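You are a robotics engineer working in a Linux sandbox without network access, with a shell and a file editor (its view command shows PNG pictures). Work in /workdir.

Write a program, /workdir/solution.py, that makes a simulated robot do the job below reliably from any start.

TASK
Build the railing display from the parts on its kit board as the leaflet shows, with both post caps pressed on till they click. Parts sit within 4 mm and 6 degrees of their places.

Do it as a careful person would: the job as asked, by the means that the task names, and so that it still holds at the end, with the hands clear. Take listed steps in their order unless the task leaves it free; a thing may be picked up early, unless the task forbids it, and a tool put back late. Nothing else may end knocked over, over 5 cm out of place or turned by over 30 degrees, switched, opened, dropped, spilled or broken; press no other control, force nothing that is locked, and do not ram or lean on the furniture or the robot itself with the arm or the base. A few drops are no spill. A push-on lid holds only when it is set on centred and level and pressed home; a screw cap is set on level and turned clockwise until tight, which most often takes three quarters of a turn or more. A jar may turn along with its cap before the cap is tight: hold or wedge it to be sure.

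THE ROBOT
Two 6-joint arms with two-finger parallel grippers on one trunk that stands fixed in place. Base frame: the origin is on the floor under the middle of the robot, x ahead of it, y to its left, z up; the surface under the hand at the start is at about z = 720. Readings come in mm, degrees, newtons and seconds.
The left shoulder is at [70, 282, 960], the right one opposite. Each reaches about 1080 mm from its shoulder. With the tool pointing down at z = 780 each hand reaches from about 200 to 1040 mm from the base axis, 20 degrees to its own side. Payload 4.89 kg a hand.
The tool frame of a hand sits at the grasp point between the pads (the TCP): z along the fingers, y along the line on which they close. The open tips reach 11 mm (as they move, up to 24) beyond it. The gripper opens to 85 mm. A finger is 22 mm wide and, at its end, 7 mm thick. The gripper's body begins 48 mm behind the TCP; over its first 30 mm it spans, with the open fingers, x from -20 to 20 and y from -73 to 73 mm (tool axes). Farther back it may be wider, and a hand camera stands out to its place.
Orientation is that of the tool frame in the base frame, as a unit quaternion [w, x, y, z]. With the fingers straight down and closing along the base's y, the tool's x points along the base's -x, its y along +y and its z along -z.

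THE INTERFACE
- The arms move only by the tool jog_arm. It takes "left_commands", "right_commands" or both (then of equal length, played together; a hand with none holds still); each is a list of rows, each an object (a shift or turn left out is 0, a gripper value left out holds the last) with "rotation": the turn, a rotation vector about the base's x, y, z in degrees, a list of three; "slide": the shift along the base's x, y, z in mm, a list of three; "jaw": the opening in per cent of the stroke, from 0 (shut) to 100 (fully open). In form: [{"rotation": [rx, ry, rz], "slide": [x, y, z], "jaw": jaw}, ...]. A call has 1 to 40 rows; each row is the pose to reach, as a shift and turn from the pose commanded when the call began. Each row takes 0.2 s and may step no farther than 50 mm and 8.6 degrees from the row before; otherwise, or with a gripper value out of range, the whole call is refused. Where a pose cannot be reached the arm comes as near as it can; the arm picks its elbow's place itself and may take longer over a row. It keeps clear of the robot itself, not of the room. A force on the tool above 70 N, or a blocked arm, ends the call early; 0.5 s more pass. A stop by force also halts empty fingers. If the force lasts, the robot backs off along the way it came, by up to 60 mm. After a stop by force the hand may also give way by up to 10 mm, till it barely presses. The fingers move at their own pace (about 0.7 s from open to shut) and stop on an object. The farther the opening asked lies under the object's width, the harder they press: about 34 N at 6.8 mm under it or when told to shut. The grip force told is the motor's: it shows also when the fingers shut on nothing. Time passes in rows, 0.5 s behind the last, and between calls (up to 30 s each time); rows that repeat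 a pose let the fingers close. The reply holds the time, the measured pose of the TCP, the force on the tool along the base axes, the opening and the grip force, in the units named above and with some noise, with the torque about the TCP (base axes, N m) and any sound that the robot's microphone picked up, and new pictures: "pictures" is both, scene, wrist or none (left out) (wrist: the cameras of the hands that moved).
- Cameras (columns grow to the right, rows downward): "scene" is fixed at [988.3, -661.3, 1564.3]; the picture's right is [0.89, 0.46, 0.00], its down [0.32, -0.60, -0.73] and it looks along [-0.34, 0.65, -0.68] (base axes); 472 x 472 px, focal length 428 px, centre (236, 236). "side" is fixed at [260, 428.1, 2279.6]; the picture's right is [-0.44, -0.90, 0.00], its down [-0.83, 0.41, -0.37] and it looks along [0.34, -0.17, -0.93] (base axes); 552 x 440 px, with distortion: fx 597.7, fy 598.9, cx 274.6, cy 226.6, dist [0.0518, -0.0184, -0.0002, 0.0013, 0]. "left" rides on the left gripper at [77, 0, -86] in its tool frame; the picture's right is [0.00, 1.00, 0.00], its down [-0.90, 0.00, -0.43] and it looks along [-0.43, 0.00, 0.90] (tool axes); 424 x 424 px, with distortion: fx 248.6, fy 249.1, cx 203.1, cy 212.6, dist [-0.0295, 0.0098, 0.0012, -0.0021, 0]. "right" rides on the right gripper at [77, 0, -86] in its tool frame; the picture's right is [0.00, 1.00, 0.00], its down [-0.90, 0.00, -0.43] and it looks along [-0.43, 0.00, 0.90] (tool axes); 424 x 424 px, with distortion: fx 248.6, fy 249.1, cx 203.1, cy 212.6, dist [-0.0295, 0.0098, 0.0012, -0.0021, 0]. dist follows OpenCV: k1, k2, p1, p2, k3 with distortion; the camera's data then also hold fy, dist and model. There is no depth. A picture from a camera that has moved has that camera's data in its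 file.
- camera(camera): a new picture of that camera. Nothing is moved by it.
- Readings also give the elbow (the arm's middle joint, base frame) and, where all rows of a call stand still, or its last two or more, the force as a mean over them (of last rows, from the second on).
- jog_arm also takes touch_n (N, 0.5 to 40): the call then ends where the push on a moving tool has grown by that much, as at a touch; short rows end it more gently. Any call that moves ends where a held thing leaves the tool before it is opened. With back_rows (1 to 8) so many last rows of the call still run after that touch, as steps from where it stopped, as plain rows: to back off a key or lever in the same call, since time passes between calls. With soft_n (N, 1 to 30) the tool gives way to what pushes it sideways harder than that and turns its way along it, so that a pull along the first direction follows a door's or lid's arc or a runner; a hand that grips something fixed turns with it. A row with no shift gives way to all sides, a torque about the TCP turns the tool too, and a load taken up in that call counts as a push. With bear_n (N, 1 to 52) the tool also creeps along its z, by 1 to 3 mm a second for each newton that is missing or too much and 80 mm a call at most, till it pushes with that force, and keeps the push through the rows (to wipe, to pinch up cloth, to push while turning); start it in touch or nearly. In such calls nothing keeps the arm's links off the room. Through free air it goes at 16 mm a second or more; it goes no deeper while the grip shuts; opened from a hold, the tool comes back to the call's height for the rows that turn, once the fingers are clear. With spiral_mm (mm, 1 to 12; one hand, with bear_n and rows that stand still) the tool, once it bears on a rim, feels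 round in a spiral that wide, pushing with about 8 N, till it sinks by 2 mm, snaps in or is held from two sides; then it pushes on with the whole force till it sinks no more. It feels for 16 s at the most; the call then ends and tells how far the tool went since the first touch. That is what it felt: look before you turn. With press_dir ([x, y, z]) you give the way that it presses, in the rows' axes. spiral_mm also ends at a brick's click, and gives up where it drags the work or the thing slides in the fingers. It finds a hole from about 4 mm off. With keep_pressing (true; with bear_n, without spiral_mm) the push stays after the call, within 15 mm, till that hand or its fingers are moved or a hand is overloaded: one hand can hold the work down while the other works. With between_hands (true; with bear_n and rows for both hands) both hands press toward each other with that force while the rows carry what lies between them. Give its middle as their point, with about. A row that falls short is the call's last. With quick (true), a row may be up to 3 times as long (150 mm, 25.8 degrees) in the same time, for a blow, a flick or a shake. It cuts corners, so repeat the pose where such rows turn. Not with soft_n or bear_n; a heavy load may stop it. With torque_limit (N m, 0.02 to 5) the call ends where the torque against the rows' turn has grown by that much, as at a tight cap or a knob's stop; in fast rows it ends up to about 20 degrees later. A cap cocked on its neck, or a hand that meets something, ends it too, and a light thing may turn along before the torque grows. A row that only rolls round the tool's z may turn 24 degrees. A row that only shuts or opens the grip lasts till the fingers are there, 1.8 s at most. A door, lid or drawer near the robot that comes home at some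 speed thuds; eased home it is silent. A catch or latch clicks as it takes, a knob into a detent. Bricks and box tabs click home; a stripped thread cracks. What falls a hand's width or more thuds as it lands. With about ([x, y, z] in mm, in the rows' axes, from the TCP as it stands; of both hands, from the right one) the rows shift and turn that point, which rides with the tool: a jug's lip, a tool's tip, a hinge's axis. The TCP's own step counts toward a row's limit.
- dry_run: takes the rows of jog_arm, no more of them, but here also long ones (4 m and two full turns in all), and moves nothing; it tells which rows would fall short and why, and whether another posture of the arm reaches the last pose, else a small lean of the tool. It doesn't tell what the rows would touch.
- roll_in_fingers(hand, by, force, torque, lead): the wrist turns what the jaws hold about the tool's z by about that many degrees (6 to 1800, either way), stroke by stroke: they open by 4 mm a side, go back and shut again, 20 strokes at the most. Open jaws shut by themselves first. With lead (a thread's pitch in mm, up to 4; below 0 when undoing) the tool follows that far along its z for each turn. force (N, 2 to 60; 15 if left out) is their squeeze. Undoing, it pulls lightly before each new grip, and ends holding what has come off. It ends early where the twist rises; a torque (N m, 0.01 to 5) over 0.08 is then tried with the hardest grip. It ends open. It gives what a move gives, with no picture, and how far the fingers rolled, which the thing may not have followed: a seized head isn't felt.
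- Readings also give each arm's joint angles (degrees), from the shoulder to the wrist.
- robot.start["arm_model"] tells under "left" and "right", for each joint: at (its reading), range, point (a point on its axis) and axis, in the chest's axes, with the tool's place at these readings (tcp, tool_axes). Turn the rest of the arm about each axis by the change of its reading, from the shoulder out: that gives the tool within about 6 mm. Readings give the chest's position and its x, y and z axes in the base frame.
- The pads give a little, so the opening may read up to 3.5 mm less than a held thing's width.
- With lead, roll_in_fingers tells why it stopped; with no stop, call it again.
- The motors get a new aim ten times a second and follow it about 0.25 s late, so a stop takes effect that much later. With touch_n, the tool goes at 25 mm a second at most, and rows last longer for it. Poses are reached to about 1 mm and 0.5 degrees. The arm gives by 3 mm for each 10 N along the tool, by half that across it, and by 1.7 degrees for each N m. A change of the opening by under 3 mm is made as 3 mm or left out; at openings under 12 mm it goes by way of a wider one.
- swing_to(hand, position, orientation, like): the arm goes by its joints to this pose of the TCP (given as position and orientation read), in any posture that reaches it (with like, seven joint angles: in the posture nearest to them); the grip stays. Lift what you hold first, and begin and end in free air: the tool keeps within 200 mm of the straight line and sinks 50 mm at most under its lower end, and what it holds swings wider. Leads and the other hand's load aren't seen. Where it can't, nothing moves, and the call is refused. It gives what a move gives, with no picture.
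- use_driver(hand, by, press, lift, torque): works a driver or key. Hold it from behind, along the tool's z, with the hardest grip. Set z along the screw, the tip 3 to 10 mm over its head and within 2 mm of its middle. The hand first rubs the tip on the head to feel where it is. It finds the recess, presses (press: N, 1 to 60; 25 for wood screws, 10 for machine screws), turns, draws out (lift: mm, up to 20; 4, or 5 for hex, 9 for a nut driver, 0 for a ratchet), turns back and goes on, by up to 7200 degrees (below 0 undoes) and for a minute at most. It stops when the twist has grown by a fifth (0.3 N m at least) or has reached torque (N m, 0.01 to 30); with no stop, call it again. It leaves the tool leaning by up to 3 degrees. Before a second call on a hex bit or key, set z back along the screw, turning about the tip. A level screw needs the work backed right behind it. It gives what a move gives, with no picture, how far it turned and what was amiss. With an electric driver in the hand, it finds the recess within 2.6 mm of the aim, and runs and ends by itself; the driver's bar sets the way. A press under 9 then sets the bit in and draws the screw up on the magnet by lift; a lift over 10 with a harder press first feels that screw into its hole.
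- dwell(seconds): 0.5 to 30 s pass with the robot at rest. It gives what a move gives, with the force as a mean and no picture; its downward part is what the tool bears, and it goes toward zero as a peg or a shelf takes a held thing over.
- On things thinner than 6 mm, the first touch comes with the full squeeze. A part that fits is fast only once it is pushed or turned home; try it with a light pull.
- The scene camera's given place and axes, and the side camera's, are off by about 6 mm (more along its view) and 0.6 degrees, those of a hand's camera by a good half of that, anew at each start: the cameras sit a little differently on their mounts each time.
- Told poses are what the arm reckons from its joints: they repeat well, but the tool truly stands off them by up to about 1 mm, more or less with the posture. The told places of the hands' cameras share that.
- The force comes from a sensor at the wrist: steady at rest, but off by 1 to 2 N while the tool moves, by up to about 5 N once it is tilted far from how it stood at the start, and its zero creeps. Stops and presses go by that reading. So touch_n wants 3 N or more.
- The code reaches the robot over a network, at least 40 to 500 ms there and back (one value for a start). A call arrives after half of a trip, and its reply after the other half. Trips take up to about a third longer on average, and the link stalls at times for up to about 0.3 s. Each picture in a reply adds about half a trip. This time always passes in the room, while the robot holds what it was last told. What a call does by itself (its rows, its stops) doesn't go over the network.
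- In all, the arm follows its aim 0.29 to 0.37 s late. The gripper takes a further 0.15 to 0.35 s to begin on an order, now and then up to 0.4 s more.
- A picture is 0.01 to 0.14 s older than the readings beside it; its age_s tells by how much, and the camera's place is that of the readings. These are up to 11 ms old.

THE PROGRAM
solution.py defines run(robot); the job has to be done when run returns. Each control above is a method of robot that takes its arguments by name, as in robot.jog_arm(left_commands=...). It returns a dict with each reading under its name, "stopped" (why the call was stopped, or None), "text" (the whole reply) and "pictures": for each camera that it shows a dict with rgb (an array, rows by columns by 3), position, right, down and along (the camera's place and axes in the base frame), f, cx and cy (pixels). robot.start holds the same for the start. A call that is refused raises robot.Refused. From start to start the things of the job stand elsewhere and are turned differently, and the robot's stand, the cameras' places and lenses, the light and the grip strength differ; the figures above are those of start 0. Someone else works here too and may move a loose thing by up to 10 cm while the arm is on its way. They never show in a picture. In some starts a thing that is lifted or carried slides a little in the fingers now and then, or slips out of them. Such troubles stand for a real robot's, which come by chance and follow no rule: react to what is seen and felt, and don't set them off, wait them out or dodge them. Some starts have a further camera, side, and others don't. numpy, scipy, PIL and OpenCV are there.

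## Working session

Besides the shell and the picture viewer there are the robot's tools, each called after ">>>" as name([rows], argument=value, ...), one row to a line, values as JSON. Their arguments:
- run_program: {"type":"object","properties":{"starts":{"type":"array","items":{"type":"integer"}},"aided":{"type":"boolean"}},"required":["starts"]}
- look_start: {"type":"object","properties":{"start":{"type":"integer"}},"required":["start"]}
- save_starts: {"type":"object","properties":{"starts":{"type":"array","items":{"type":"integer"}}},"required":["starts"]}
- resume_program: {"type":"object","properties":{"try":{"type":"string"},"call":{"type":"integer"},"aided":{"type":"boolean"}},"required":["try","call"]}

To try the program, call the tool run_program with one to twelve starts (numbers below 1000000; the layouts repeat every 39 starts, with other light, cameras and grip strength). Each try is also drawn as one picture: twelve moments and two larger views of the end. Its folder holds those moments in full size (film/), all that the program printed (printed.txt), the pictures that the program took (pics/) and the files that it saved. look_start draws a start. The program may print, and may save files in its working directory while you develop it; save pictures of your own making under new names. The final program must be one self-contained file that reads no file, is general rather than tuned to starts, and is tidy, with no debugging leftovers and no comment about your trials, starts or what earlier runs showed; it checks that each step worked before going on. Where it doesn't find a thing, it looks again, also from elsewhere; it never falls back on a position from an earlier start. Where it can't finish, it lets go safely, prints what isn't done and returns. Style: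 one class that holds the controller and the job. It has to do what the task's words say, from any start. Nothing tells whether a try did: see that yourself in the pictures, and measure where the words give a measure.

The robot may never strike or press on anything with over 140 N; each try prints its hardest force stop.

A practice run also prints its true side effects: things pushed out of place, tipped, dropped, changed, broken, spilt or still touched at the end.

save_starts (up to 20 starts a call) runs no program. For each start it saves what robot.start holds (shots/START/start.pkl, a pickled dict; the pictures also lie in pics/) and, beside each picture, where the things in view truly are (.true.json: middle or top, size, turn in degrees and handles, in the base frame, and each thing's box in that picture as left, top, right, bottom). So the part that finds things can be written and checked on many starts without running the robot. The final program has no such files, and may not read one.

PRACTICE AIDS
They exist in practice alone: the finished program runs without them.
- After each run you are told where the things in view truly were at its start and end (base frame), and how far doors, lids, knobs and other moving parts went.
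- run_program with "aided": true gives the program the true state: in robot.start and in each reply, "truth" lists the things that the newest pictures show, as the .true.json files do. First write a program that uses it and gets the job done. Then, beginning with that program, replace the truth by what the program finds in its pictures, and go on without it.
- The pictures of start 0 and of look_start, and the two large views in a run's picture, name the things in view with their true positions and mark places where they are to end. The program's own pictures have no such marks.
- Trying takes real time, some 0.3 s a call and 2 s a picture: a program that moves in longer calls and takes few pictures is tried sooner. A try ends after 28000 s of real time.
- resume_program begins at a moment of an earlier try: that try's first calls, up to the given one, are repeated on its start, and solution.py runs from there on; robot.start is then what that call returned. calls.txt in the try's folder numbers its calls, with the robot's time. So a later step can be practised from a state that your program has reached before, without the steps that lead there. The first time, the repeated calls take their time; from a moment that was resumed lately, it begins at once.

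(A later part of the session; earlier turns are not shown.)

View /workdir/runs/038_start164/film.png

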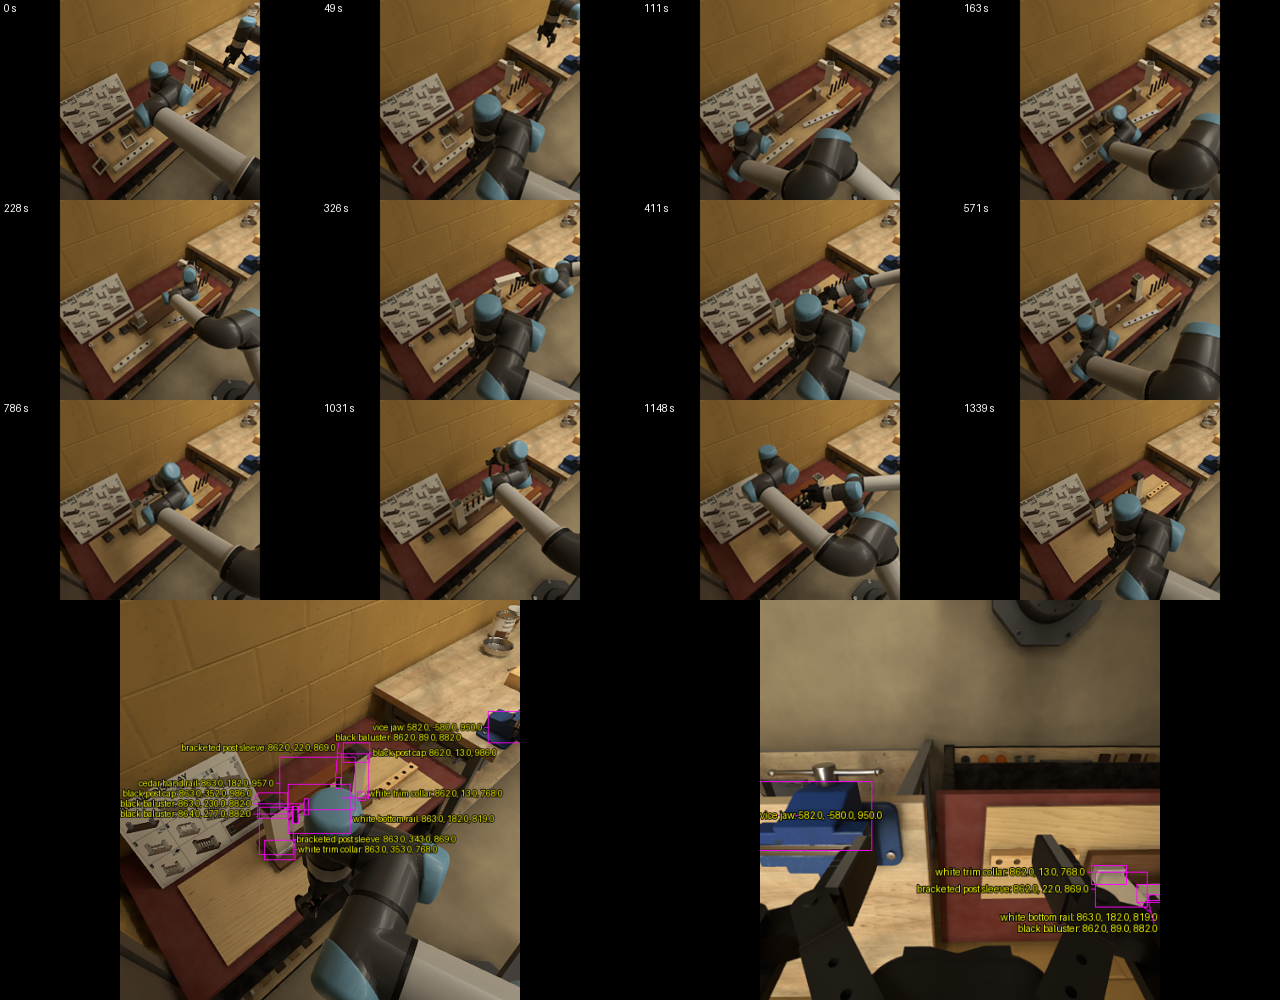

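View /workdir/runs/038_start163/film.png

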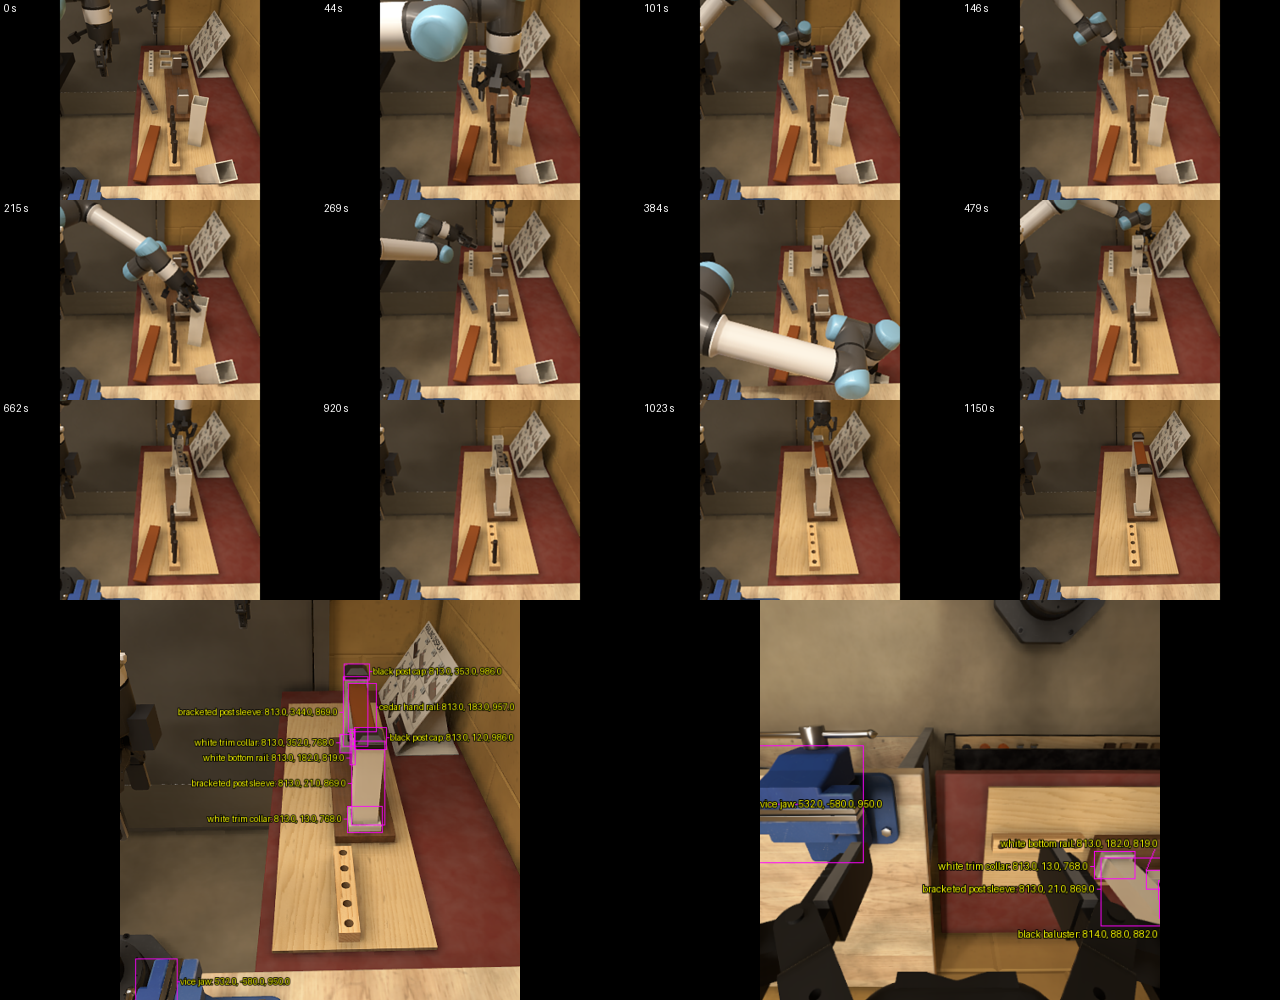

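```bash
cd /workdir && for d in runs/038_start1*; do echo $d $(grep -c . $d/calls.txt) $(grep -io "thud[a-z]*\|snap[a-z]*\|click[a-z]*\|crack[a-z]*" $d/calls.txt | sort | uniq -c | tr '\n' ' '); done; head -5 runs/038_start164/calls.txt | cut -c1-400; cmp solution.py runs/038_start164/solution.py && echo same
```

```text
runs/038_start160 514
runs/038_start161 496
runs/038_start162 519
runs/038_start163 580
runs/038_start164 601
runs/038_start165 496
runs/038_start166 532
runs/038_start167 497
runs/038_start168 496
runs/038_start169 501
runs/038_start170 558
runs/038_start171 552
1 3.8 s jog_arm
2 4.9 s jog_arm
3 7.9 s jog_arm
4 8.2 s camera
5 11.3 s jog_arm
same
```

```bash
cd /workdir && python - <<'E'
import glob,cv2,numpy as np
rows=[]
for s in range(160,172):
    p=sorted(glob.glob(f'runs/038_start{s}/pics/*_left.png'))[-1]
    im=cv2.resize(cv2.imread(p),(400,400))
    cv2.putText(im,str(s),(5,22),0,0.8,(0,255,255),2)
    rows.append(im)
cv2.imwrite('v/final_038.png',np.vstack([np.hstack(rows[i:i+4]) for i in (0,4,8)]))
E
ls runs/038_start164/pics | tail -4
```

```text
650_left.json
650_left.png
653_right.json
653_right.png
```

View /workdir/v/final_038.png

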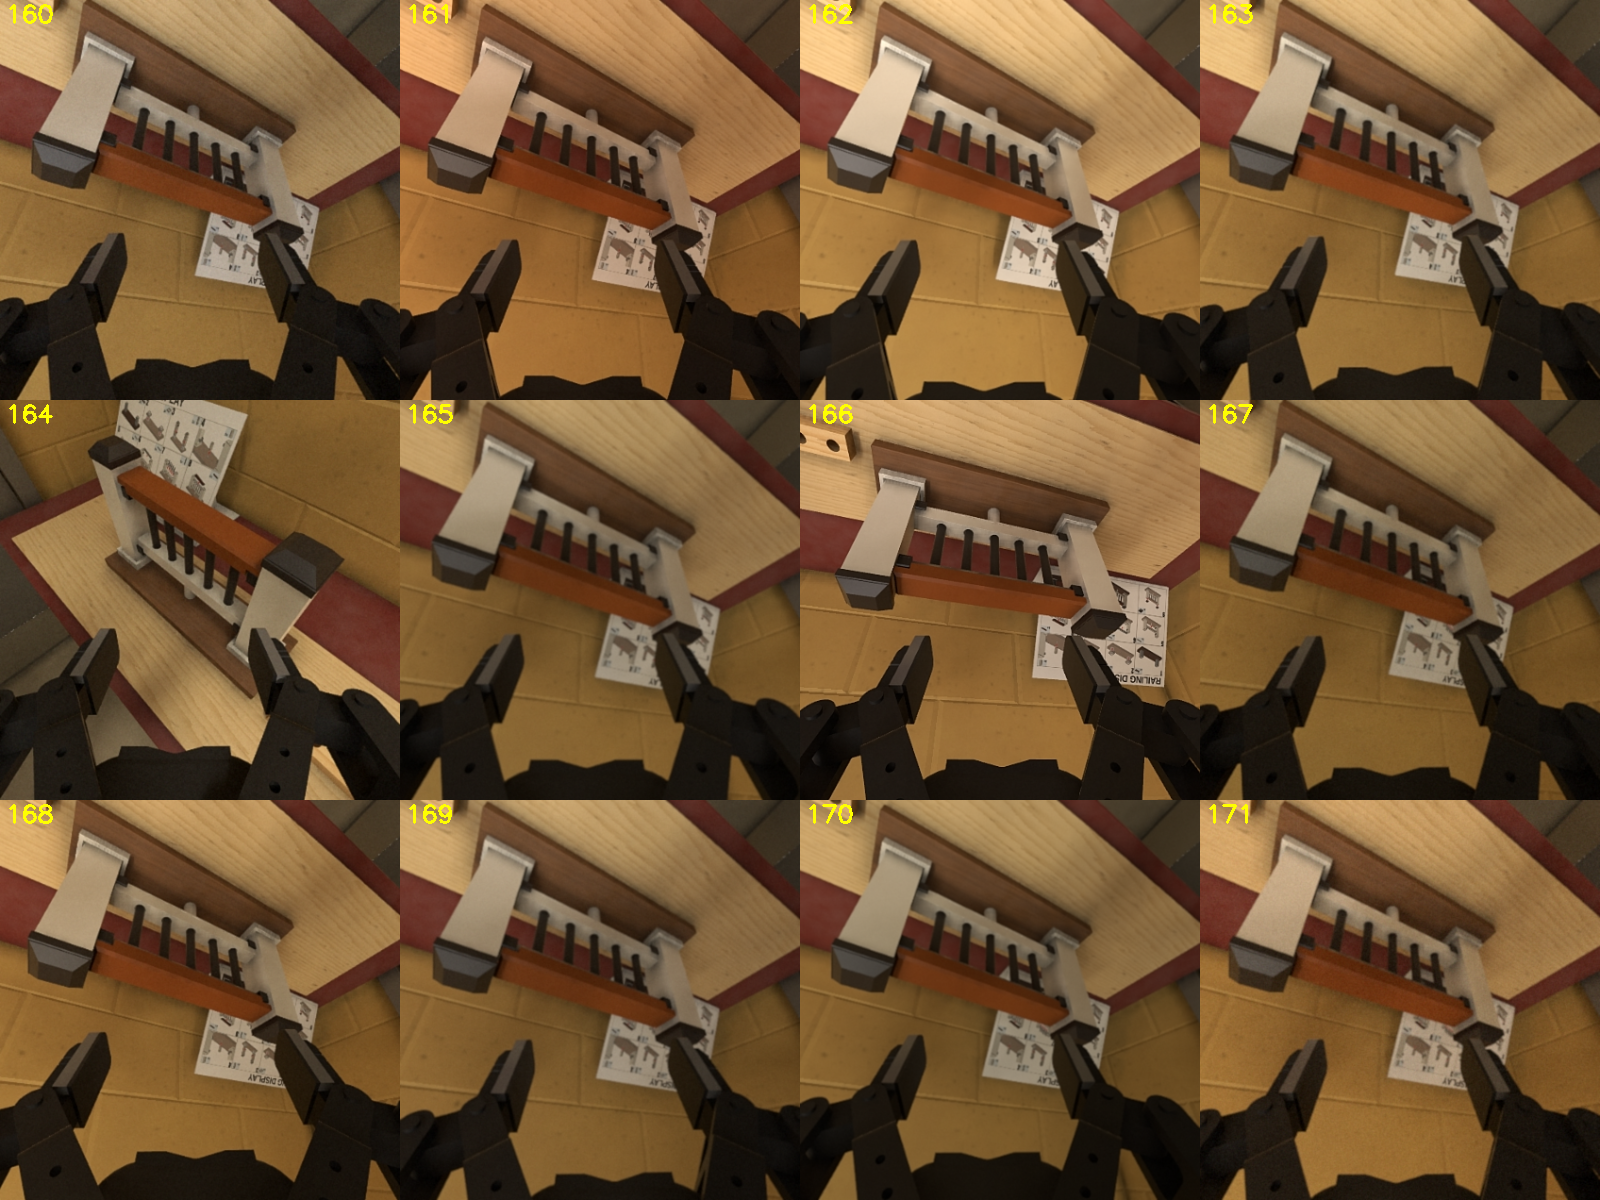

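>>> run_program(starts=[172,173,174,175,176,177,178,179,180,181,182,183])

```text
start 172: the program ran to its end; ended at 1071 s after 498 calls; force stops 0; side effects: none; picture: runs/039_start172/film.png
truly, at the start (base frame, mm): white trim collar middle [758.0, 483.0, 740.0], turned -94.0 degrees; bracketed post sleeve middle [832.0, -97.0, 841.0], turned 88.0 degrees; white trim collar middle [758.0, 598.0, 740.0], turned -86.0 degrees; bracketed post sleeve middle [841.0, -248.0, 841.0], turned 73.0 degrees; white rail support middle [712.0, 391.0, 753.0], turned 88.0 degrees; white bottom rail middle [652.0, 588.0, 746.0], turned -106.0 degrees; silver guide rail middle [690.0, -31.0, 742.0], turned -86.0 degrees; black baluster middle [758.0, -93.0, 804.0], turned -90.0 degrees; black baluster middle [758.0, -140.0, 804.0], turned -90.0 degrees; black baluster middle [758.0, -187.0, 804.0], turned -90.0 degrees; black baluster middle [758.0, -234.0, 804.0], turned -90.0 degrees; black baluster middle [758.0, -281.0, 804.0], turned -90.0 degrees; cedar hand rail middle [623.0, -169.0, 739.0], turned 91.0 degrees; black post cap middle [763.0, 696.0, 745.0], turned -150.0 degrees; black post cap middle [884.0, 517.0, 748.0], turned -118.0 degrees; vice jaw middle [532.0, -580.0, 950.0], slid to -0.0 (shut 0.0, open 80.0)
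truly, at the end (base frame, mm): white trim collar middle [813.0, 353.0, 768.0], turned 0.0 degrees; bracketed post sleeve middle [814.0, 344.0, 869.0], turned -90.0 degrees; white trim collar middle [813.0, 12.0, 768.0], turned -180.0 degrees; bracketed post sleeve middle [813.0, 22.0, 869.0], turned 90.0 degrees; white rail support middle [813.0, 183.0, 781.0], turned 74.0 degrees; white bottom rail middle [814.0, 183.0, 819.0], turned 90.0 degrees; silver guide rail middle [813.0, 182.0, 945.0], turned -90.0 degrees; black baluster middle [814.0, 277.0, 882.0], turned -71.0 degrees; black baluster middle [814.0, 229.0, 882.0], turned -75.0 degrees; black baluster middle [814.0, 182.0, 882.0], turned -44.0 degrees; black baluster middle [813.0, 136.0, 882.0], turned -45.0 degrees; black baluster middle [814.0, 88.0, 882.0], turned -75.0 degrees; cedar hand rail middle [813.0, 182.0, 957.0], turned -90.0 degrees; black post cap middle [813.0, 13.0, 986.0], turned 90.0 degrees; black post cap middle [814.0, 353.0, 986.0], turned 180.0 degrees; vice jaw middle [532.0, -580.0, 950.0], slid to -0.0 (shut 0.0, open 80.0)
truly, parts that move: vice jaw slides from 0 (shut) to 80 (open) mm: -0 at the start, -0 to -0 on the way, -0 at the end
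The railing display is built and both caps have clicked.

start 173: the program ran to its end; ended at 1135 s after 488 calls; force stops 0; side effects: none; picture: runs/039_start173/film.png
truly, at the start (base frame, mm): white trim collar middle [757.0, 575.0, 740.0], turned -162.0 degrees; bracketed post sleeve middle [853.0, -91.0, 841.0], turned -25.0 degrees; white trim collar middle [804.0, 674.0, 740.0], turned 176.0 degrees; bracketed post sleeve middle [825.0, -231.0, 841.0], turned -21.0 degrees; white rail support middle [847.0, 743.0, 742.0], turned -108.0 degrees; white bottom rail middle [663.0, 503.0, 746.0], turned -90.0 degrees; silver guide rail middle [661.0, 196.0, 742.0], turned 83.0 degrees; black baluster middle [758.0, -93.0, 804.0], turned -90.0 degrees; black baluster middle [758.0, -140.0, 804.0], turned -90.0 degrees; black baluster middle [758.0, -187.0, 804.0], turned -90.0 degrees; black baluster middle [758.0, -234.0, 804.0], turned -90.0 degrees; black baluster middle [758.0, -281.0, 804.0], turned -90.0 degrees; cedar hand rail middle [633.0, -202.0, 744.0], turned -88.0 degrees; black post cap middle [827.0, 460.0, 748.0], turned -64.0 degrees; black post cap middle [868.0, 568.0, 748.0], turned -85.0 degrees; railing display base middle [813.0, 183.0, 800.0], turned -90.0 degrees
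truly, at the end (base frame, mm): white trim collar middle [813.0, 13.0, 768.0], turned 180.0 degrees; bracketed post sleeve middle [813.0, 343.0, 869.0], turned -89.0 degrees; white trim collar middle [813.0, 352.0, 768.0], turned 90.0 degrees; bracketed post sleeve middle [813.0, 22.0, 869.0], turned 90.0 degrees; white rail support middle [813.0, 182.0, 781.0], turned -154.0 degrees; white bottom rail middle [813.0, 183.0, 819.0], turned -90.0 degrees; silver guide rail middle [813.0, 182.0, 945.0], turned 90.0 degrees; black baluster middle [813.0, 276.0, 882.0], turned -120.0 degrees; black baluster middle [813.0, 229.0, 882.0], turned -75.0 degrees; black baluster middle [814.0, 182.0, 882.0], turned -60.0 degrees; black baluster middle [814.0, 135.0, 882.0], turned -75.0 degrees; black baluster middle [813.0, 88.0, 882.0], turned -75.0 degrees; cedar hand rail middle [813.0, 182.0, 957.0], turned -90.0 degrees; black post cap middle [813.0, 13.0, 986.0], turned 0.0 degrees; black post cap middle [813.0, 352.0, 986.0], turned -89.0 degrees; vice jaw middle [532.0, -580.0, 950.0], slid to -0.0 (shut 0.0, open 80.0)
truly, parts that move: vice jaw slides from 0 (shut) to 80 (open) mm: -0 at the start, -0 to -0 on the way, -0 at the end
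The railing display is built and both caps have clicked.

start 174: the program ran to its end; ended at 984 s after 517 calls; force stops 0; side effects: none; picture: runs/039_start174/film.png
truly, at the start (base frame, mm): white trim collar middle [771.0, 471.0, 740.0], turned -139.0 degrees; bracketed post sleeve middle [836.0, -250.0, 841.0], turned -171.0 degrees; white trim collar middle [743.0, 703.0, 736.0], turned -1.0 degrees; bracketed post sleeve middle [725.0, -358.0, 830.0], turned 46.0 degrees; white rail support middle [678.0, 497.0, 753.0], turned -71.0 degrees; white bottom rail middle [621.0, 584.0, 746.0], turned -87.0 degrees; silver guide rail middle [672.0, 88.0, 742.0], turned 77.0 degrees; black baluster middle [758.0, -93.0, 804.0], turned -90.0 degrees; black baluster middle [758.0, -140.0, 804.0], turned -90.0 degrees; black baluster middle [758.0, -187.0, 804.0], turned -90.0 degrees; black baluster middle [758.0, -234.0, 804.0], turned -90.0 degrees; black baluster middle [758.0, -281.0, 804.0], turned -90.0 degrees; cedar hand rail middle [622.0, -212.0, 739.0], turned 89.0 degrees; black post cap middle [868.0, 473.0, 748.0], turned -95.0 degrees; black post cap middle [815.0, 572.0, 748.0], turned 14.0 degrees; vice jaw middle [532.0, -580.0, 950.0], slid to -0.0 (shut 0.0, open 80.0)
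truly, at the end (base frame, mm): white trim collar middle [813.0, 13.0, 768.0], turned -90.0 degrees; bracketed post sleeve middle [813.0, 344.0, 869.0], turned -91.0 degrees; white trim collar middle [814.0, 352.0, 768.0], turned -90.0 degrees; bracketed post sleeve middle [813.0, 22.0, 869.0], turned 90.0 degrees; white rail support middle [813.0, 183.0, 781.0], turned 34.0 degrees; white bottom rail middle [813.0, 183.0, 819.0], turned 90.0 degrees; silver guide rail middle [814.0, 183.0, 945.0], turned 90.0 degrees; black baluster middle [814.0, 278.0, 882.0], turned -90.0 degrees; black baluster middle [813.0, 230.0, 882.0], turned -60.0 degrees; black baluster middle [813.0, 184.0, 882.0], turned -60.0 degrees; black baluster middle [813.0, 136.0, 882.0], turned -75.0 degrees; black baluster middle [814.0, 89.0, 882.0], turned -45.0 degrees; cedar hand rail middle [813.0, 183.0, 957.0], turned 90.0 degrees; black post cap middle [813.0, 13.0, 986.0], turned -90.0 degrees; black post cap middle [814.0, 353.0, 986.0], turned -90.0 degrees; vice jaw middle [532.0, -580.0, 950.0], slid to -0.0 (shut 0.0, open 80.0)
truly, parts that move: vice jaw slides from 0 (shut) to 80 (open) mm: -0 at the start, -0 to -0 on the way, -0 at the end
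cap: the fingers missed the cap; trying again
The railing display is built and both caps have clicked.

start 175: the program ran to its end; ended at 1123 s after 535 calls; force stops 0; side effects: none; picture: runs/039_start175/film.png
truly, at the start (base frame, mm): white trim collar middle [756.0, 465.0, 740.0], turned -82.0 degrees; bracketed post sleeve middle [1022.0, -50.0, 763.0], turned 0.0 degrees; white trim collar middle [746.0, 626.0, 740.0], turned -114.0 degrees; bracketed post sleeve middle [876.0, -308.0, 841.0], turned -104.0 degrees; white rail support middle [827.0, 714.0, 742.0], turned 54.0 degrees; white bottom rail middle [663.0, 503.0, 746.0], turned -90.0 degrees; silver guide rail middle [636.0, 196.0, 742.0], turned 99.0 degrees; black baluster middle [758.0, -93.0, 804.0], turned -90.0 degrees; black baluster middle [758.0, -140.0, 804.0], turned -90.0 degrees; black baluster middle [758.0, -187.0, 804.0], turned -90.0 degrees; black baluster middle [758.0, -234.0, 804.0], turned -90.0 degrees; black baluster middle [758.0, -281.0, 804.0], turned -90.0 degrees; cedar hand rail middle [668.0, -137.0, 744.0], turned -90.0 degrees; black post cap middle [881.0, 483.0, 748.0], turned -117.0 degrees; black post cap middle [868.0, 568.0, 748.0], turned -85.0 degrees; railing display base middle [813.0, 183.0, 800.0], turned -90.0 degrees
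truly, at the end (base frame, mm): white trim collar middle [813.0, 353.0, 768.0], turned 0.0 degrees; bracketed post sleeve middle [813.0, 21.0, 869.0], turned 89.0 degrees; white trim collar middle [813.0, 12.0, 768.0], turned 89.0 degrees; bracketed post sleeve middle [814.0, 344.0, 869.0], turned -90.0 degrees; white rail support middle [813.0, 183.0, 781.0], turned -21.0 degrees; white bottom rail middle [813.0, 182.0, 819.0], turned 90.0 degrees; silver guide rail middle [814.0, 182.0, 945.0], turned -90.0 degrees; black baluster middle [813.0, 276.0, 882.0], turned -59.0 degrees; black baluster middle [813.0, 229.0, 882.0], turned -30.0 degrees; black baluster middle [813.0, 182.0, 882.0], turned -29.0 degrees; black baluster middle [813.0, 136.0, 882.0], turned -30.0 degrees; black baluster middle [814.0, 88.0, 882.0], turned -45.0 degrees; cedar hand rail middle [814.0, 183.0, 957.0], turned -90.0 degrees; black post cap middle [813.0, 12.0, 986.0], turned -91.0 degrees; black post cap middle [814.0, 353.0, 986.0], turned 90.0 degrees; vice jaw middle [532.0, -580.0, 950.0], slid to -0.0 (shut 0.0, open 80.0)
truly, parts that move: vice jaw slides from 0 (shut) to 80 (open) mm: -0 at the start, -0 to -0 on the way, -0 at the end
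The railing display is built and both caps have clicked.

start 176: the program ran to its end; ended at 1152 s after 500 calls; force stops 0; side effects: none; picture: runs/039_start176/film.png
truly, at the start (base frame, mm): white trim collar middle [858.0, 533.0, 740.0], turned -94.0 degrees; bracketed post sleeve middle [732.0, 25.0, 841.0], turned -22.0 degrees; white trim collar middle [887.0, 751.0, 737.0], turned 8.0 degrees; bracketed post sleeve middle [946.0, -150.0, 841.0], turned 120.0 degrees; white rail support middle [985.0, 713.0, 753.0], turned -87.0 degrees; white bottom rail middle [763.0, 553.0, 746.0], turned -90.0 degrees; silver guide rail middle [790.0, 225.0, 742.0], turned -87.0 degrees; black baluster middle [858.0, -43.0, 804.0], turned -90.0 degrees; black baluster middle [858.0, -90.0, 804.0], turned -90.0 degrees; black baluster middle [858.0, -137.0, 804.0], turned -90.0 degrees; black baluster middle [858.0, -184.0, 804.0], turned -90.0 degrees; black baluster middle [858.0, -231.0, 804.0], turned -90.0 degrees; cedar hand rail middle [755.0, -232.0, 744.0], turned -78.0 degrees; black post cap middle [968.0, 523.0, 748.0], turned -95.0 degrees; black post cap middle [918.0, 631.0, 748.0], turned -21.0 degrees; vice jaw middle [632.0, -530.0, 950.0], slid to -0.0 (shut 0.0, open 80.0)
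truly, at the end (base frame, mm): white trim collar middle [913.0, 63.0, 768.0], turned 180.0 degrees; bracketed post sleeve middle [913.0, 393.0, 869.0], turned -91.0 degrees; white trim collar middle [913.0, 402.0, 768.0], turned -90.0 degrees; bracketed post sleeve middle [913.0, 72.0, 869.0], turned 90.0 degrees; white rail support middle [913.0, 233.0, 781.0], turned -102.0 degrees; white bottom rail middle [913.0, 232.0, 819.0], turned 90.0 degrees; silver guide rail middle [913.0, 232.0, 945.0], turned 90.0 degrees; black baluster middle [913.0, 326.0, 882.0], turned -79.0 degrees; black baluster middle [913.0, 279.0, 882.0], turned -45.0 degrees; black baluster middle [913.0, 232.0, 882.0], turned -64.0 degrees; black baluster middle [913.0, 185.0, 882.0], turned -64.0 degrees; black baluster middle [913.0, 138.0, 882.0], turned -61.0 degrees; cedar hand rail middle [913.0, 233.0, 957.0], turned -90.0 degrees; black post cap middle [913.0, 63.0, 986.0], turned -90.0 degrees; black post cap middle [913.0, 402.0, 986.0], turned 0.0 degrees; vice screw bar middle [558.0, -530.0, 926.0], turned to -0.0 degrees (shut 0.0, open 200.0)
truly, parts that move: vice jaw slides from 0 (shut) to 80 (open) mm: -0 at the start, -0 to -0 on the way, -0 at the end; vice screw bar turns from 0 (shut) to 200 (open) degrees: -0 at the start, -0 to -0 on the way, -0 at the end
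The railing display is built and both caps have clicked.

start 177: the program ran to its end; ended at 1101 s after 506 calls; force stops 0; side effects: none; picture: runs/039_start177/film.png
truly, at the start (base frame, mm): white trim collar middle [758.0, 483.0, 740.0], turned -94.0 degrees; bracketed post sleeve middle [831.0, -145.0, 841.0], turned 166.0 degrees; white trim collar middle [758.0, 598.0, 740.0], turned -86.0 degrees; bracketed post sleeve middle [833.0, -242.0, 841.0], turned 67.0 degrees; white rail support middle [913.0, 497.0, 753.0], turned 177.0 degrees; white bottom rail middle [633.0, 523.0, 746.0], turned 103.0 degrees; silver guide rail middle [641.0, 82.0, 742.0], turned -75.0 degrees; black baluster middle [758.0, -93.0, 804.0], turned -90.0 degrees; black baluster middle [758.0, -140.0, 804.0], turned -90.0 degrees; black baluster middle [758.0, -187.0, 804.0], turned -90.0 degrees; black baluster middle [758.0, -234.0, 804.0], turned -90.0 degrees; black baluster middle [758.0, -281.0, 804.0], turned -90.0 degrees; cedar hand rail middle [652.0, -268.0, 744.0], turned 81.0 degrees; black post cap middle [784.0, 700.0, 744.0], turned -129.0 degrees; black post cap middle [845.0, 498.0, 748.0], turned 97.0 degrees; railing display base middle [813.0, 183.0, 800.0], turned -90.0 degrees
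truly, at the end (base frame, mm): white trim collar middle [813.0, 13.0, 768.0], turned -90.0 degrees; bracketed post sleeve middle [814.0, 344.0, 869.0], turned -90.0 degrees; white trim collar middle [813.0, 353.0, 768.0], turned -180.0 degrees; bracketed post sleeve middle [813.0, 21.0, 869.0], turned 91.0 degrees; white rail support middle [813.0, 183.0, 781.0], turned 177.0 degrees; white bottom rail middle [814.0, 181.0, 819.0], turned 90.0 degrees; silver guide rail middle [814.0, 182.0, 945.0], turned 90.0 degrees; black baluster middle [814.0, 275.0, 882.0], turned -120.0 degrees; black baluster middle [814.0, 228.0, 882.0], turned -90.0 degrees; black baluster middle [814.0, 182.0, 882.0], turned -45.0 degrees; black baluster middle [814.0, 135.0, 882.0], turned -60.0 degrees; black baluster middle [814.0, 88.0, 882.0], turned -41.0 degrees; cedar hand rail middle [814.0, 182.0, 957.0], turned 90.0 degrees; black post cap middle [813.0, 12.0, 986.0], turned -179.0 degrees; black post cap middle [814.0, 353.0, 986.0], turned 0.0 degrees; vice jaw middle [532.0, -580.0, 950.0], slid to -0.0 (shut 0.0, open 80.0)
truly, parts that move: vice jaw slides from 0 (shut) to 80 (open) mm: -0 at the start, -0 to -0 on the way, -0 at the end
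baluster: the baluster slipped out of the fingers; trying again
The railing display is built and both caps have clicked.

start 178: the program ran to its end; ended at 1098 s after 497 calls; force stops 0; side effects: none; picture: runs/039_start178/film.png
truly, at the start (base frame, mm): white trim collar middle [758.0, 483.0, 740.0], turned -94.0 degrees; bracketed post sleeve middle [860.0, -98.0, 841.0], turned -31.0 degrees; white trim collar middle [750.0, 655.0, 740.0], turned -104.0 degrees; bracketed post sleeve middle [865.0, -306.0, 841.0], turned 168.0 degrees; white rail support middle [619.0, 591.0, 753.0], turned -171.0 degrees; white bottom rail middle [663.0, 503.0, 746.0], turned -90.0 degrees; silver guide rail middle [663.0, 183.0, 742.0], turned -90.0 degrees; black baluster middle [758.0, -93.0, 804.0], turned -90.0 degrees; black baluster middle [758.0, -140.0, 804.0], turned -90.0 degrees; black baluster middle [758.0, -187.0, 804.0], turned -90.0 degrees; black baluster middle [758.0, -234.0, 804.0], turned -90.0 degrees; black baluster middle [758.0, -281.0, 804.0], turned -90.0 degrees; cedar hand rail middle [636.0, -229.0, 744.0], turned 81.0 degrees; black post cap middle [887.0, 482.0, 748.0], turned -62.0 degrees; black post cap middle [868.0, 568.0, 748.0], turned -85.0 degrees; vice jaw middle [532.0, -580.0, 950.0], slid to -0.0 (shut 0.0, open 80.0)
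truly, at the end (base frame, mm): white trim collar middle [813.0, 13.0, 768.0], turned -89.0 degrees; bracketed post sleeve middle [814.0, 343.0, 869.0], turned -90.0 degrees; white trim collar middle [813.0, 353.0, 768.0], turned -180.0 degrees; bracketed post sleeve middle [813.0, 21.0, 869.0], turned 91.0 degrees; white rail support middle [813.0, 182.0, 781.0], turned -76.0 degrees; white bottom rail middle [813.0, 182.0, 819.0], turned 90.0 degrees; silver guide rail middle [814.0, 181.0, 945.0], turned -90.0 degrees; black baluster middle [815.0, 276.0, 882.0], turned -75.0 degrees; black baluster middle [815.0, 229.0, 882.0], turned -75.0 degrees; black baluster middle [814.0, 182.0, 882.0], turned -60.0 degrees; black baluster middle [813.0, 134.0, 882.0], turned -75.0 degrees; black baluster middle [813.0, 87.0, 882.0], turned -45.0 degrees; cedar hand rail middle [814.0, 182.0, 957.0], turned 89.0 degrees; black post cap middle [814.0, 352.0, 986.0], turned -90.0 degrees; black post cap middle [813.0, 12.0, 986.0], turned -89.0 degrees; vice jaw middle [532.0, -580.0, 950.0], slid to -0.0 (shut 0.0, open 80.0)
truly, parts that move: vice jaw slides from 0 (shut) to 80 (open) mm: -0 at the start, -0 to -0 on the way, -0 at the end
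The railing display is built and both caps have clicked.

start 179: the program ran to its end; ended at 1276 s after 575 calls; force stops 0; side effects: none; picture: runs/039_start179/film.png
truly, at the start (base frame, mm): white trim collar middle [844.0, 531.0, 740.0], turned 116.0 degrees; bracketed post sleeve middle [788.0, -319.0, 830.0], turned 148.0 degrees; white trim collar middle [762.0, 675.0, 740.0], turned 81.0 degrees; bracketed post sleeve middle [850.0, -142.0, 841.0], turned 30.0 degrees; white rail support middle [883.0, 618.0, 753.0], turned -107.0 degrees; white bottom rail middle [663.0, 553.0, 746.0], turned -90.0 degrees; silver guide rail middle [663.0, 233.0, 742.0], turned -90.0 degrees; black baluster middle [758.0, -43.0, 804.0], turned -90.0 degrees; black baluster middle [758.0, -90.0, 804.0], turned -90.0 degrees; black baluster middle [758.0, -137.0, 804.0], turned -90.0 degrees; black baluster middle [758.0, -184.0, 804.0], turned -90.0 degrees; black baluster middle [758.0, -231.0, 804.0], turned -90.0 degrees; cedar hand rail middle [673.0, -126.0, 744.0], turned -99.0 degrees; black post cap middle [886.0, 680.0, 748.0], turned 7.0 degrees; black post cap middle [834.0, 773.0, 737.0], turned -23.0 degrees; vice jaw middle [532.0, -530.0, 950.0], slid to -0.0 (shut 0.0, open 80.0)
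truly, at the end (base frame, mm): white trim collar middle [812.0, 63.0, 768.0], turned 90.0 degrees; bracketed post sleeve middle [813.0, 393.0, 869.0], turned -90.0 degrees; white trim collar middle [814.0, 403.0, 768.0], turned 0.0 degrees; bracketed post sleeve middle [813.0, 72.0, 869.0], turned 91.0 degrees; white rail support middle [814.0, 233.0, 781.0], turned -153.0 degrees; white bottom rail middle [813.0, 232.0, 819.0], turned -90.0 degrees; silver guide rail middle [813.0, 233.0, 945.0], turned -90.0 degrees; black baluster middle [812.0, 139.0, 882.0], turned 180.0 degrees; black baluster middle [814.0, 326.0, 882.0], turned -45.0 degrees; black baluster middle [814.0, 280.0, 882.0], turned -60.0 degrees; black baluster middle [812.0, 233.0, 882.0], turned -45.0 degrees; black baluster middle [812.0, 186.0, 882.0], turned -46.0 degrees; cedar hand rail middle [813.0, 232.0, 957.0], turned -90.0 degrees; black post cap middle [813.0, 402.0, 986.0], turned 0.0 degrees; black post cap middle [813.0, 63.0, 986.0], turned -89.0 degrees; vice jaw middle [532.0, -530.0, 950.0], slid to -0.0 (shut 0.0, open 80.0)
truly, parts that move: vice jaw slides from 0 (shut) to 80 (open) mm: -0 at the start, -0 to -0 on the way, -0 at the end
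support: the fingers missed the support; trying again
guide rail: the guide rail slipped out of the fingers; trying again
baluster: the baluster slipped out of the fingers; trying again
cap: the cap slipped out of the fingers; trying again
The railing display is built and both caps have clicked.

start 180: the program ran to its end; ended at 1132 s after 577 calls; force stops 0; side effects: none; picture: runs/039_start180/film.png
truly, at the start (base frame, mm): white trim collar middle [924.0, 579.0, 740.0], turned 96.0 degrees; bracketed post sleeve middle [877.0, -106.0, 841.0], turned 131.0 degrees; white trim collar middle [788.0, 601.0, 740.0], turned -14.0 degrees; bracketed post sleeve middle [910.0, -232.0, 841.0], turned -123.0 degrees; white rail support middle [828.0, 441.0, 753.0], turned -68.0 degrees; white bottom rail middle [713.0, 503.0, 746.0], turned -90.0 degrees; silver guide rail middle [713.0, 183.0, 742.0], turned -90.0 degrees; black baluster middle [808.0, -93.0, 804.0], turned -90.0 degrees; black baluster middle [808.0, -140.0, 804.0], turned -90.0 degrees; black baluster middle [808.0, -187.0, 804.0], turned -90.0 degrees; black baluster middle [808.0, -234.0, 804.0], turned -90.0 degrees; black baluster middle [808.0, -281.0, 804.0], turned -90.0 degrees; cedar hand rail middle [718.0, -137.0, 744.0], turned -90.0 degrees; black post cap middle [905.0, 477.0, 748.0], turned -15.0 degrees; black post cap middle [837.0, 715.0, 738.0], turned 68.0 degrees; railing display base middle [863.0, 183.0, 800.0], turned -90.0 degrees
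truly, at the end (base frame, mm): white trim collar middle [863.0, 353.0, 768.0], turned 90.0 degrees; bracketed post sleeve middle [864.0, 343.0, 869.0], turned -90.0 degrees; white trim collar middle [863.0, 13.0, 768.0], turned -90.0 degrees; bracketed post sleeve middle [863.0, 21.0, 869.0], turned 90.0 degrees; white rail support middle [864.0, 183.0, 781.0], turned -8.0 degrees; white bottom rail middle [863.0, 181.0, 819.0], turned -90.0 degrees; silver guide rail middle [863.0, 182.0, 945.0], turned 90.0 degrees; black baluster middle [864.0, 276.0, 882.0], turned -90.0 degrees; black baluster middle [864.0, 228.0, 882.0], turned -60.0 degrees; black baluster middle [863.0, 182.0, 882.0], turned -45.0 degrees; black baluster middle [863.0, 135.0, 882.0], turned -45.0 degrees; black baluster middle [863.0, 87.0, 882.0], turned -60.0 degrees; cedar hand rail middle [864.0, 181.0, 957.0], turned -90.0 degrees; black post cap middle [864.0, 352.0, 986.0], turned 90.0 degrees; black post cap middle [863.0, 12.0, 986.0], turned 0.0 degrees; vice jaw middle [582.0, -580.0, 950.0], slid to -0.0 (shut 0.0, open 80.0)
truly, parts that move: vice jaw slides from 0 (shut) to 80 (open) mm: -0 at the start, -0 to -0 on the way, -0 at the end
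collar: the fingers missed the collar; trying again
collar: the collar slipped out of the fingers; trying again
The railing display is built and both caps have clicked.

start 181: the program ran to its end; ended at 1081 s after 502 calls; force stops 0; side effects: none; picture: runs/039_start181/film.png
truly, at the start (base frame, mm): white trim collar middle [758.0, 533.0, 740.0], turned -94.0 degrees; bracketed post sleeve middle [903.0, -178.0, 841.0], turned -169.0 degrees; white trim collar middle [811.0, 729.0, 740.0], turned -34.0 degrees; bracketed post sleeve middle [878.0, -336.0, 829.0], turned -83.0 degrees; white rail support middle [912.0, 686.0, 753.0], turned 53.0 degrees; white bottom rail middle [663.0, 553.0, 746.0], turned -90.0 degrees; silver guide rail middle [663.0, 233.0, 742.0], turned -90.0 degrees; black baluster middle [758.0, -43.0, 804.0], turned -90.0 degrees; black baluster middle [758.0, -90.0, 804.0], turned -90.0 degrees; black baluster middle [758.0, -137.0, 804.0], turned -90.0 degrees; black baluster middle [758.0, -184.0, 804.0], turned -90.0 degrees; black baluster middle [758.0, -231.0, 804.0], turned -90.0 degrees; cedar hand rail middle [639.0, -118.0, 744.0], turned -98.0 degrees; black post cap middle [861.0, 516.0, 748.0], turned -72.0 degrees; black post cap middle [868.0, 618.0, 748.0], turned -85.0 degrees; railing display base middle [813.0, 233.0, 800.0], turned -90.0 degrees
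truly, at the end (base frame, mm): white trim collar middle [813.0, 403.0, 768.0], turned -90.0 degrees; bracketed post sleeve middle [814.0, 393.0, 869.0], turned -90.0 degrees; white trim collar middle [813.0, 63.0, 768.0], turned -90.0 degrees; bracketed post sleeve middle [813.0, 71.0, 869.0], turned 90.0 degrees; white rail support middle [814.0, 232.0, 781.0], turned 38.0 degrees; white bottom rail middle [813.0, 231.0, 819.0], turned -90.0 degrees; silver guide rail middle [813.0, 231.0, 945.0], turned -90.0 degrees; black baluster middle [813.0, 324.0, 882.0], turned -30.0 degrees; black baluster middle [812.0, 278.0, 882.0], turned -15.0 degrees; black baluster middle [813.0, 231.0, 882.0], turned -30.0 degrees; black baluster middle [813.0, 183.0, 882.0], turned -29.0 degrees; black baluster middle [814.0, 137.0, 882.0], turned -45.0 degrees; cedar hand rail middle [813.0, 232.0, 957.0], turned -90.0 degrees; black post cap middle [813.0, 62.0, 986.0], turned 0.0 degrees; black post cap middle [814.0, 402.0, 986.0], turned -89.0 degrees; vice jaw middle [532.0, -530.0, 950.0], slid to -0.0 (shut 0.0, open 80.0)
truly, parts that move: vice jaw slides from 0 (shut) to 80 (open) mm: -0 at the start, -0 to -0 on the way, -0 at the end
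The railing display is built and both caps have clicked.

start 182: the program ran to its end; ended at 954 s after 525 calls; force stops 0; side effects: none; picture: runs/039_start182/film.png
truly, at the start (base frame, mm): white trim collar middle [758.0, 483.0, 740.0], turned -94.0 degrees; bracketed post sleeve middle [884.0, -387.0, 829.0], turned -95.0 degrees; white trim collar middle [772.0, 697.0, 737.0], turned 161.0 degrees; bracketed post sleeve middle [851.0, -212.0, 841.0], turned 22.0 degrees; white rail support middle [713.0, 556.0, 753.0], turned 90.0 degrees; white bottom rail middle [663.0, 503.0, 746.0], turned -90.0 degrees; silver guide rail middle [663.0, 183.0, 742.0], turned -90.0 degrees; black baluster middle [758.0, -93.0, 804.0], turned -90.0 degrees; black baluster middle [758.0, -140.0, 804.0], turned -90.0 degrees; black baluster middle [758.0, -187.0, 804.0], turned -90.0 degrees; black baluster middle [758.0, -234.0, 804.0], turned -90.0 degrees; black baluster middle [758.0, -281.0, 804.0], turned -90.0 degrees; cedar hand rail middle [664.0, -246.0, 744.0], turned 93.0 degrees; black post cap middle [868.0, 473.0, 748.0], turned -95.0 degrees; black post cap middle [872.0, 592.0, 748.0], turned 2.0 degrees; railing display base middle [813.0, 183.0, 800.0], turned -90.0 degrees
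truly, at the end (base frame, mm): white trim collar middle [813.0, 12.0, 768.0], turned -1.0 degrees; bracketed post sleeve middle [814.0, 22.0, 869.0], turned 90.0 degrees; white trim collar middle [813.0, 354.0, 768.0], turned 0.0 degrees; bracketed post sleeve middle [813.0, 344.0, 869.0], turned -90.0 degrees; white rail support middle [813.0, 183.0, 781.0], turned -155.0 degrees; white bottom rail middle [814.0, 182.0, 819.0], turned -90.0 degrees; silver guide rail middle [814.0, 182.0, 945.0], turned -90.0 degrees; black baluster middle [814.0, 277.0, 882.0], turned -60.0 degrees; black baluster middle [815.0, 229.0, 882.0], turned -75.0 degrees; black baluster middle [814.0, 182.0, 882.0], turned -61.0 degrees; black baluster middle [815.0, 136.0, 882.0], turned -75.0 degrees; black baluster middle [814.0, 88.0, 882.0], turned -45.0 degrees; cedar hand rail middle [814.0, 183.0, 957.0], turned 90.0 degrees; black post cap middle [813.0, 353.0, 986.0], turned 1.0 degrees; black post cap middle [814.0, 13.0, 986.0], turned -90.0 degrees; vice jaw middle [532.0, -580.0, 950.0], slid to -0.0 (shut 0.0, open 80.0)
truly, parts that move: vice jaw slides from 0 (shut) to 80 (open) mm: -0 at the start, -0 to -0 on the way, -0 at the end
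bottom rail: the bottom rail is no longer where it was; trying again
The railing display is built and both caps have clicked.

start 183: the program ran to its end; ended at 1011 s after 499 calls; force stops 0; side effects: none; picture: runs/039_start183/film.png
truly, at the start (base frame, mm): white trim collar middle [829.0, 470.0, 740.0], turned -174.0 degrees; bracketed post sleeve middle [919.0, -127.0, 841.0], turned 180.0 degrees; white trim collar middle [843.0, 707.0, 736.0], turned -103.0 degrees; bracketed post sleeve middle [911.0, -267.0, 841.0], turned 48.0 degrees; white rail support middle [783.0, 552.0, 753.0], turned -80.0 degrees; white bottom rail middle [713.0, 503.0, 746.0], turned -90.0 degrees; silver guide rail middle [713.0, 183.0, 742.0], turned -90.0 degrees; black baluster middle [808.0, -93.0, 804.0], turned -90.0 degrees; black baluster middle [808.0, -140.0, 804.0], turned -90.0 degrees; black baluster middle [808.0, -187.0, 804.0], turned -90.0 degrees; black baluster middle [808.0, -234.0, 804.0], turned -90.0 degrees; black baluster middle [808.0, -281.0, 804.0], turned -90.0 degrees; cedar hand rail middle [707.0, -289.0, 744.0], turned -84.0 degrees; black post cap middle [918.0, 473.0, 748.0], turned -95.0 degrees; black post cap middle [918.0, 568.0, 748.0], turned -85.0 degrees; railing display base middle [863.0, 183.0, 800.0], turned -90.0 degrees
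truly, at the end (base frame, mm): white trim collar middle [863.0, 13.0, 768.0], turned -90.0 degrees; bracketed post sleeve middle [864.0, 344.0, 869.0], turned -90.0 degrees; white trim collar middle [864.0, 353.0, 768.0], turned 90.0 degrees; bracketed post sleeve middle [863.0, 21.0, 869.0], turned 91.0 degrees; white rail support middle [864.0, 183.0, 781.0], turned -65.0 degrees; white bottom rail middle [863.0, 182.0, 819.0], turned -91.0 degrees; silver guide rail middle [863.0, 182.0, 945.0], turned 90.0 degrees; black baluster middle [865.0, 276.0, 882.0], turned -90.0 degrees; black baluster middle [864.0, 229.0, 882.0], turned -75.0 degrees; black baluster middle [863.0, 182.0, 882.0], turned -45.0 degrees; black baluster middle [863.0, 135.0, 882.0], turned -60.0 degrees; black baluster middle [862.0, 88.0, 882.0], turned -61.0 degrees; cedar hand rail middle [863.0, 182.0, 957.0], turned -90.0 degrees; black post cap middle [864.0, 353.0, 986.0], turned 1.0 degrees; black post cap middle [863.0, 12.0, 986.0], turned -90.0 degrees; vice jaw middle [582.0, -580.0, 950.0], slid to -0.0 (shut 0.0, open 80.0)
truly, parts that move: vice jaw slides from 0 (shut) to 80 (open) mm: -0 at the start, -0 to -0 on the way, -0 at the end; vice screw bar turns from 0 (shut) to 200 (open) degrees: -0 at the start, -0 to -0 on the way, -0 at the end
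The railing display is built and both caps have clicked.
```

```bash
cd /workdir && python - <<'E'
import glob,cv2,numpy as np
rows=[]
for s in range(172,184):
    p=sorted(glob.glob(f'runs/039_start{s}/pics/*_left.png'))[-1]
    im=cv2.resize(cv2.imread(p),(400,400))
    cv2.putText(im,str(s),(5,22),0,0.8,(0,255,255),2)
    rows.append(im)
cv2.imwrite('v/final_039.png',np.vstack([np.hstack(rows[i:i+4]) for i in (0,4,8)]))
E
for k in "slipped out" "fingers missed" "fingers met" "no longer where" "slid out" "both caps have clicked" "Not done" "broken off"; do echo "$k: $(cat runs/03[89]_start*/printed.txt | grep -c "$k") events in $(grep -l "$k" runs/03[89]_start*/printed.txt | wc -l) tries"; done
cmp solution.py runs/039_start183/solution.py && echo "solution.py is the file that was tried"
grep -n "open(\|pickle\|truth\|imwrite\|imread\|BUILD\|TODO" solution.py
```

```text
slipped out: 16 events in 8 tries
fingers missed: 3 events in 3 tries
fingers met: 1 events in 1 tries
no longer where: 3 events in 3 tries
slid out: 1 events in 1 tries
both caps have clicked: 24 events in 24 tries
Not done: 0 events in 0 tries
broken off: 0 events in 0 tries
solution.py is the file that was tried
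```

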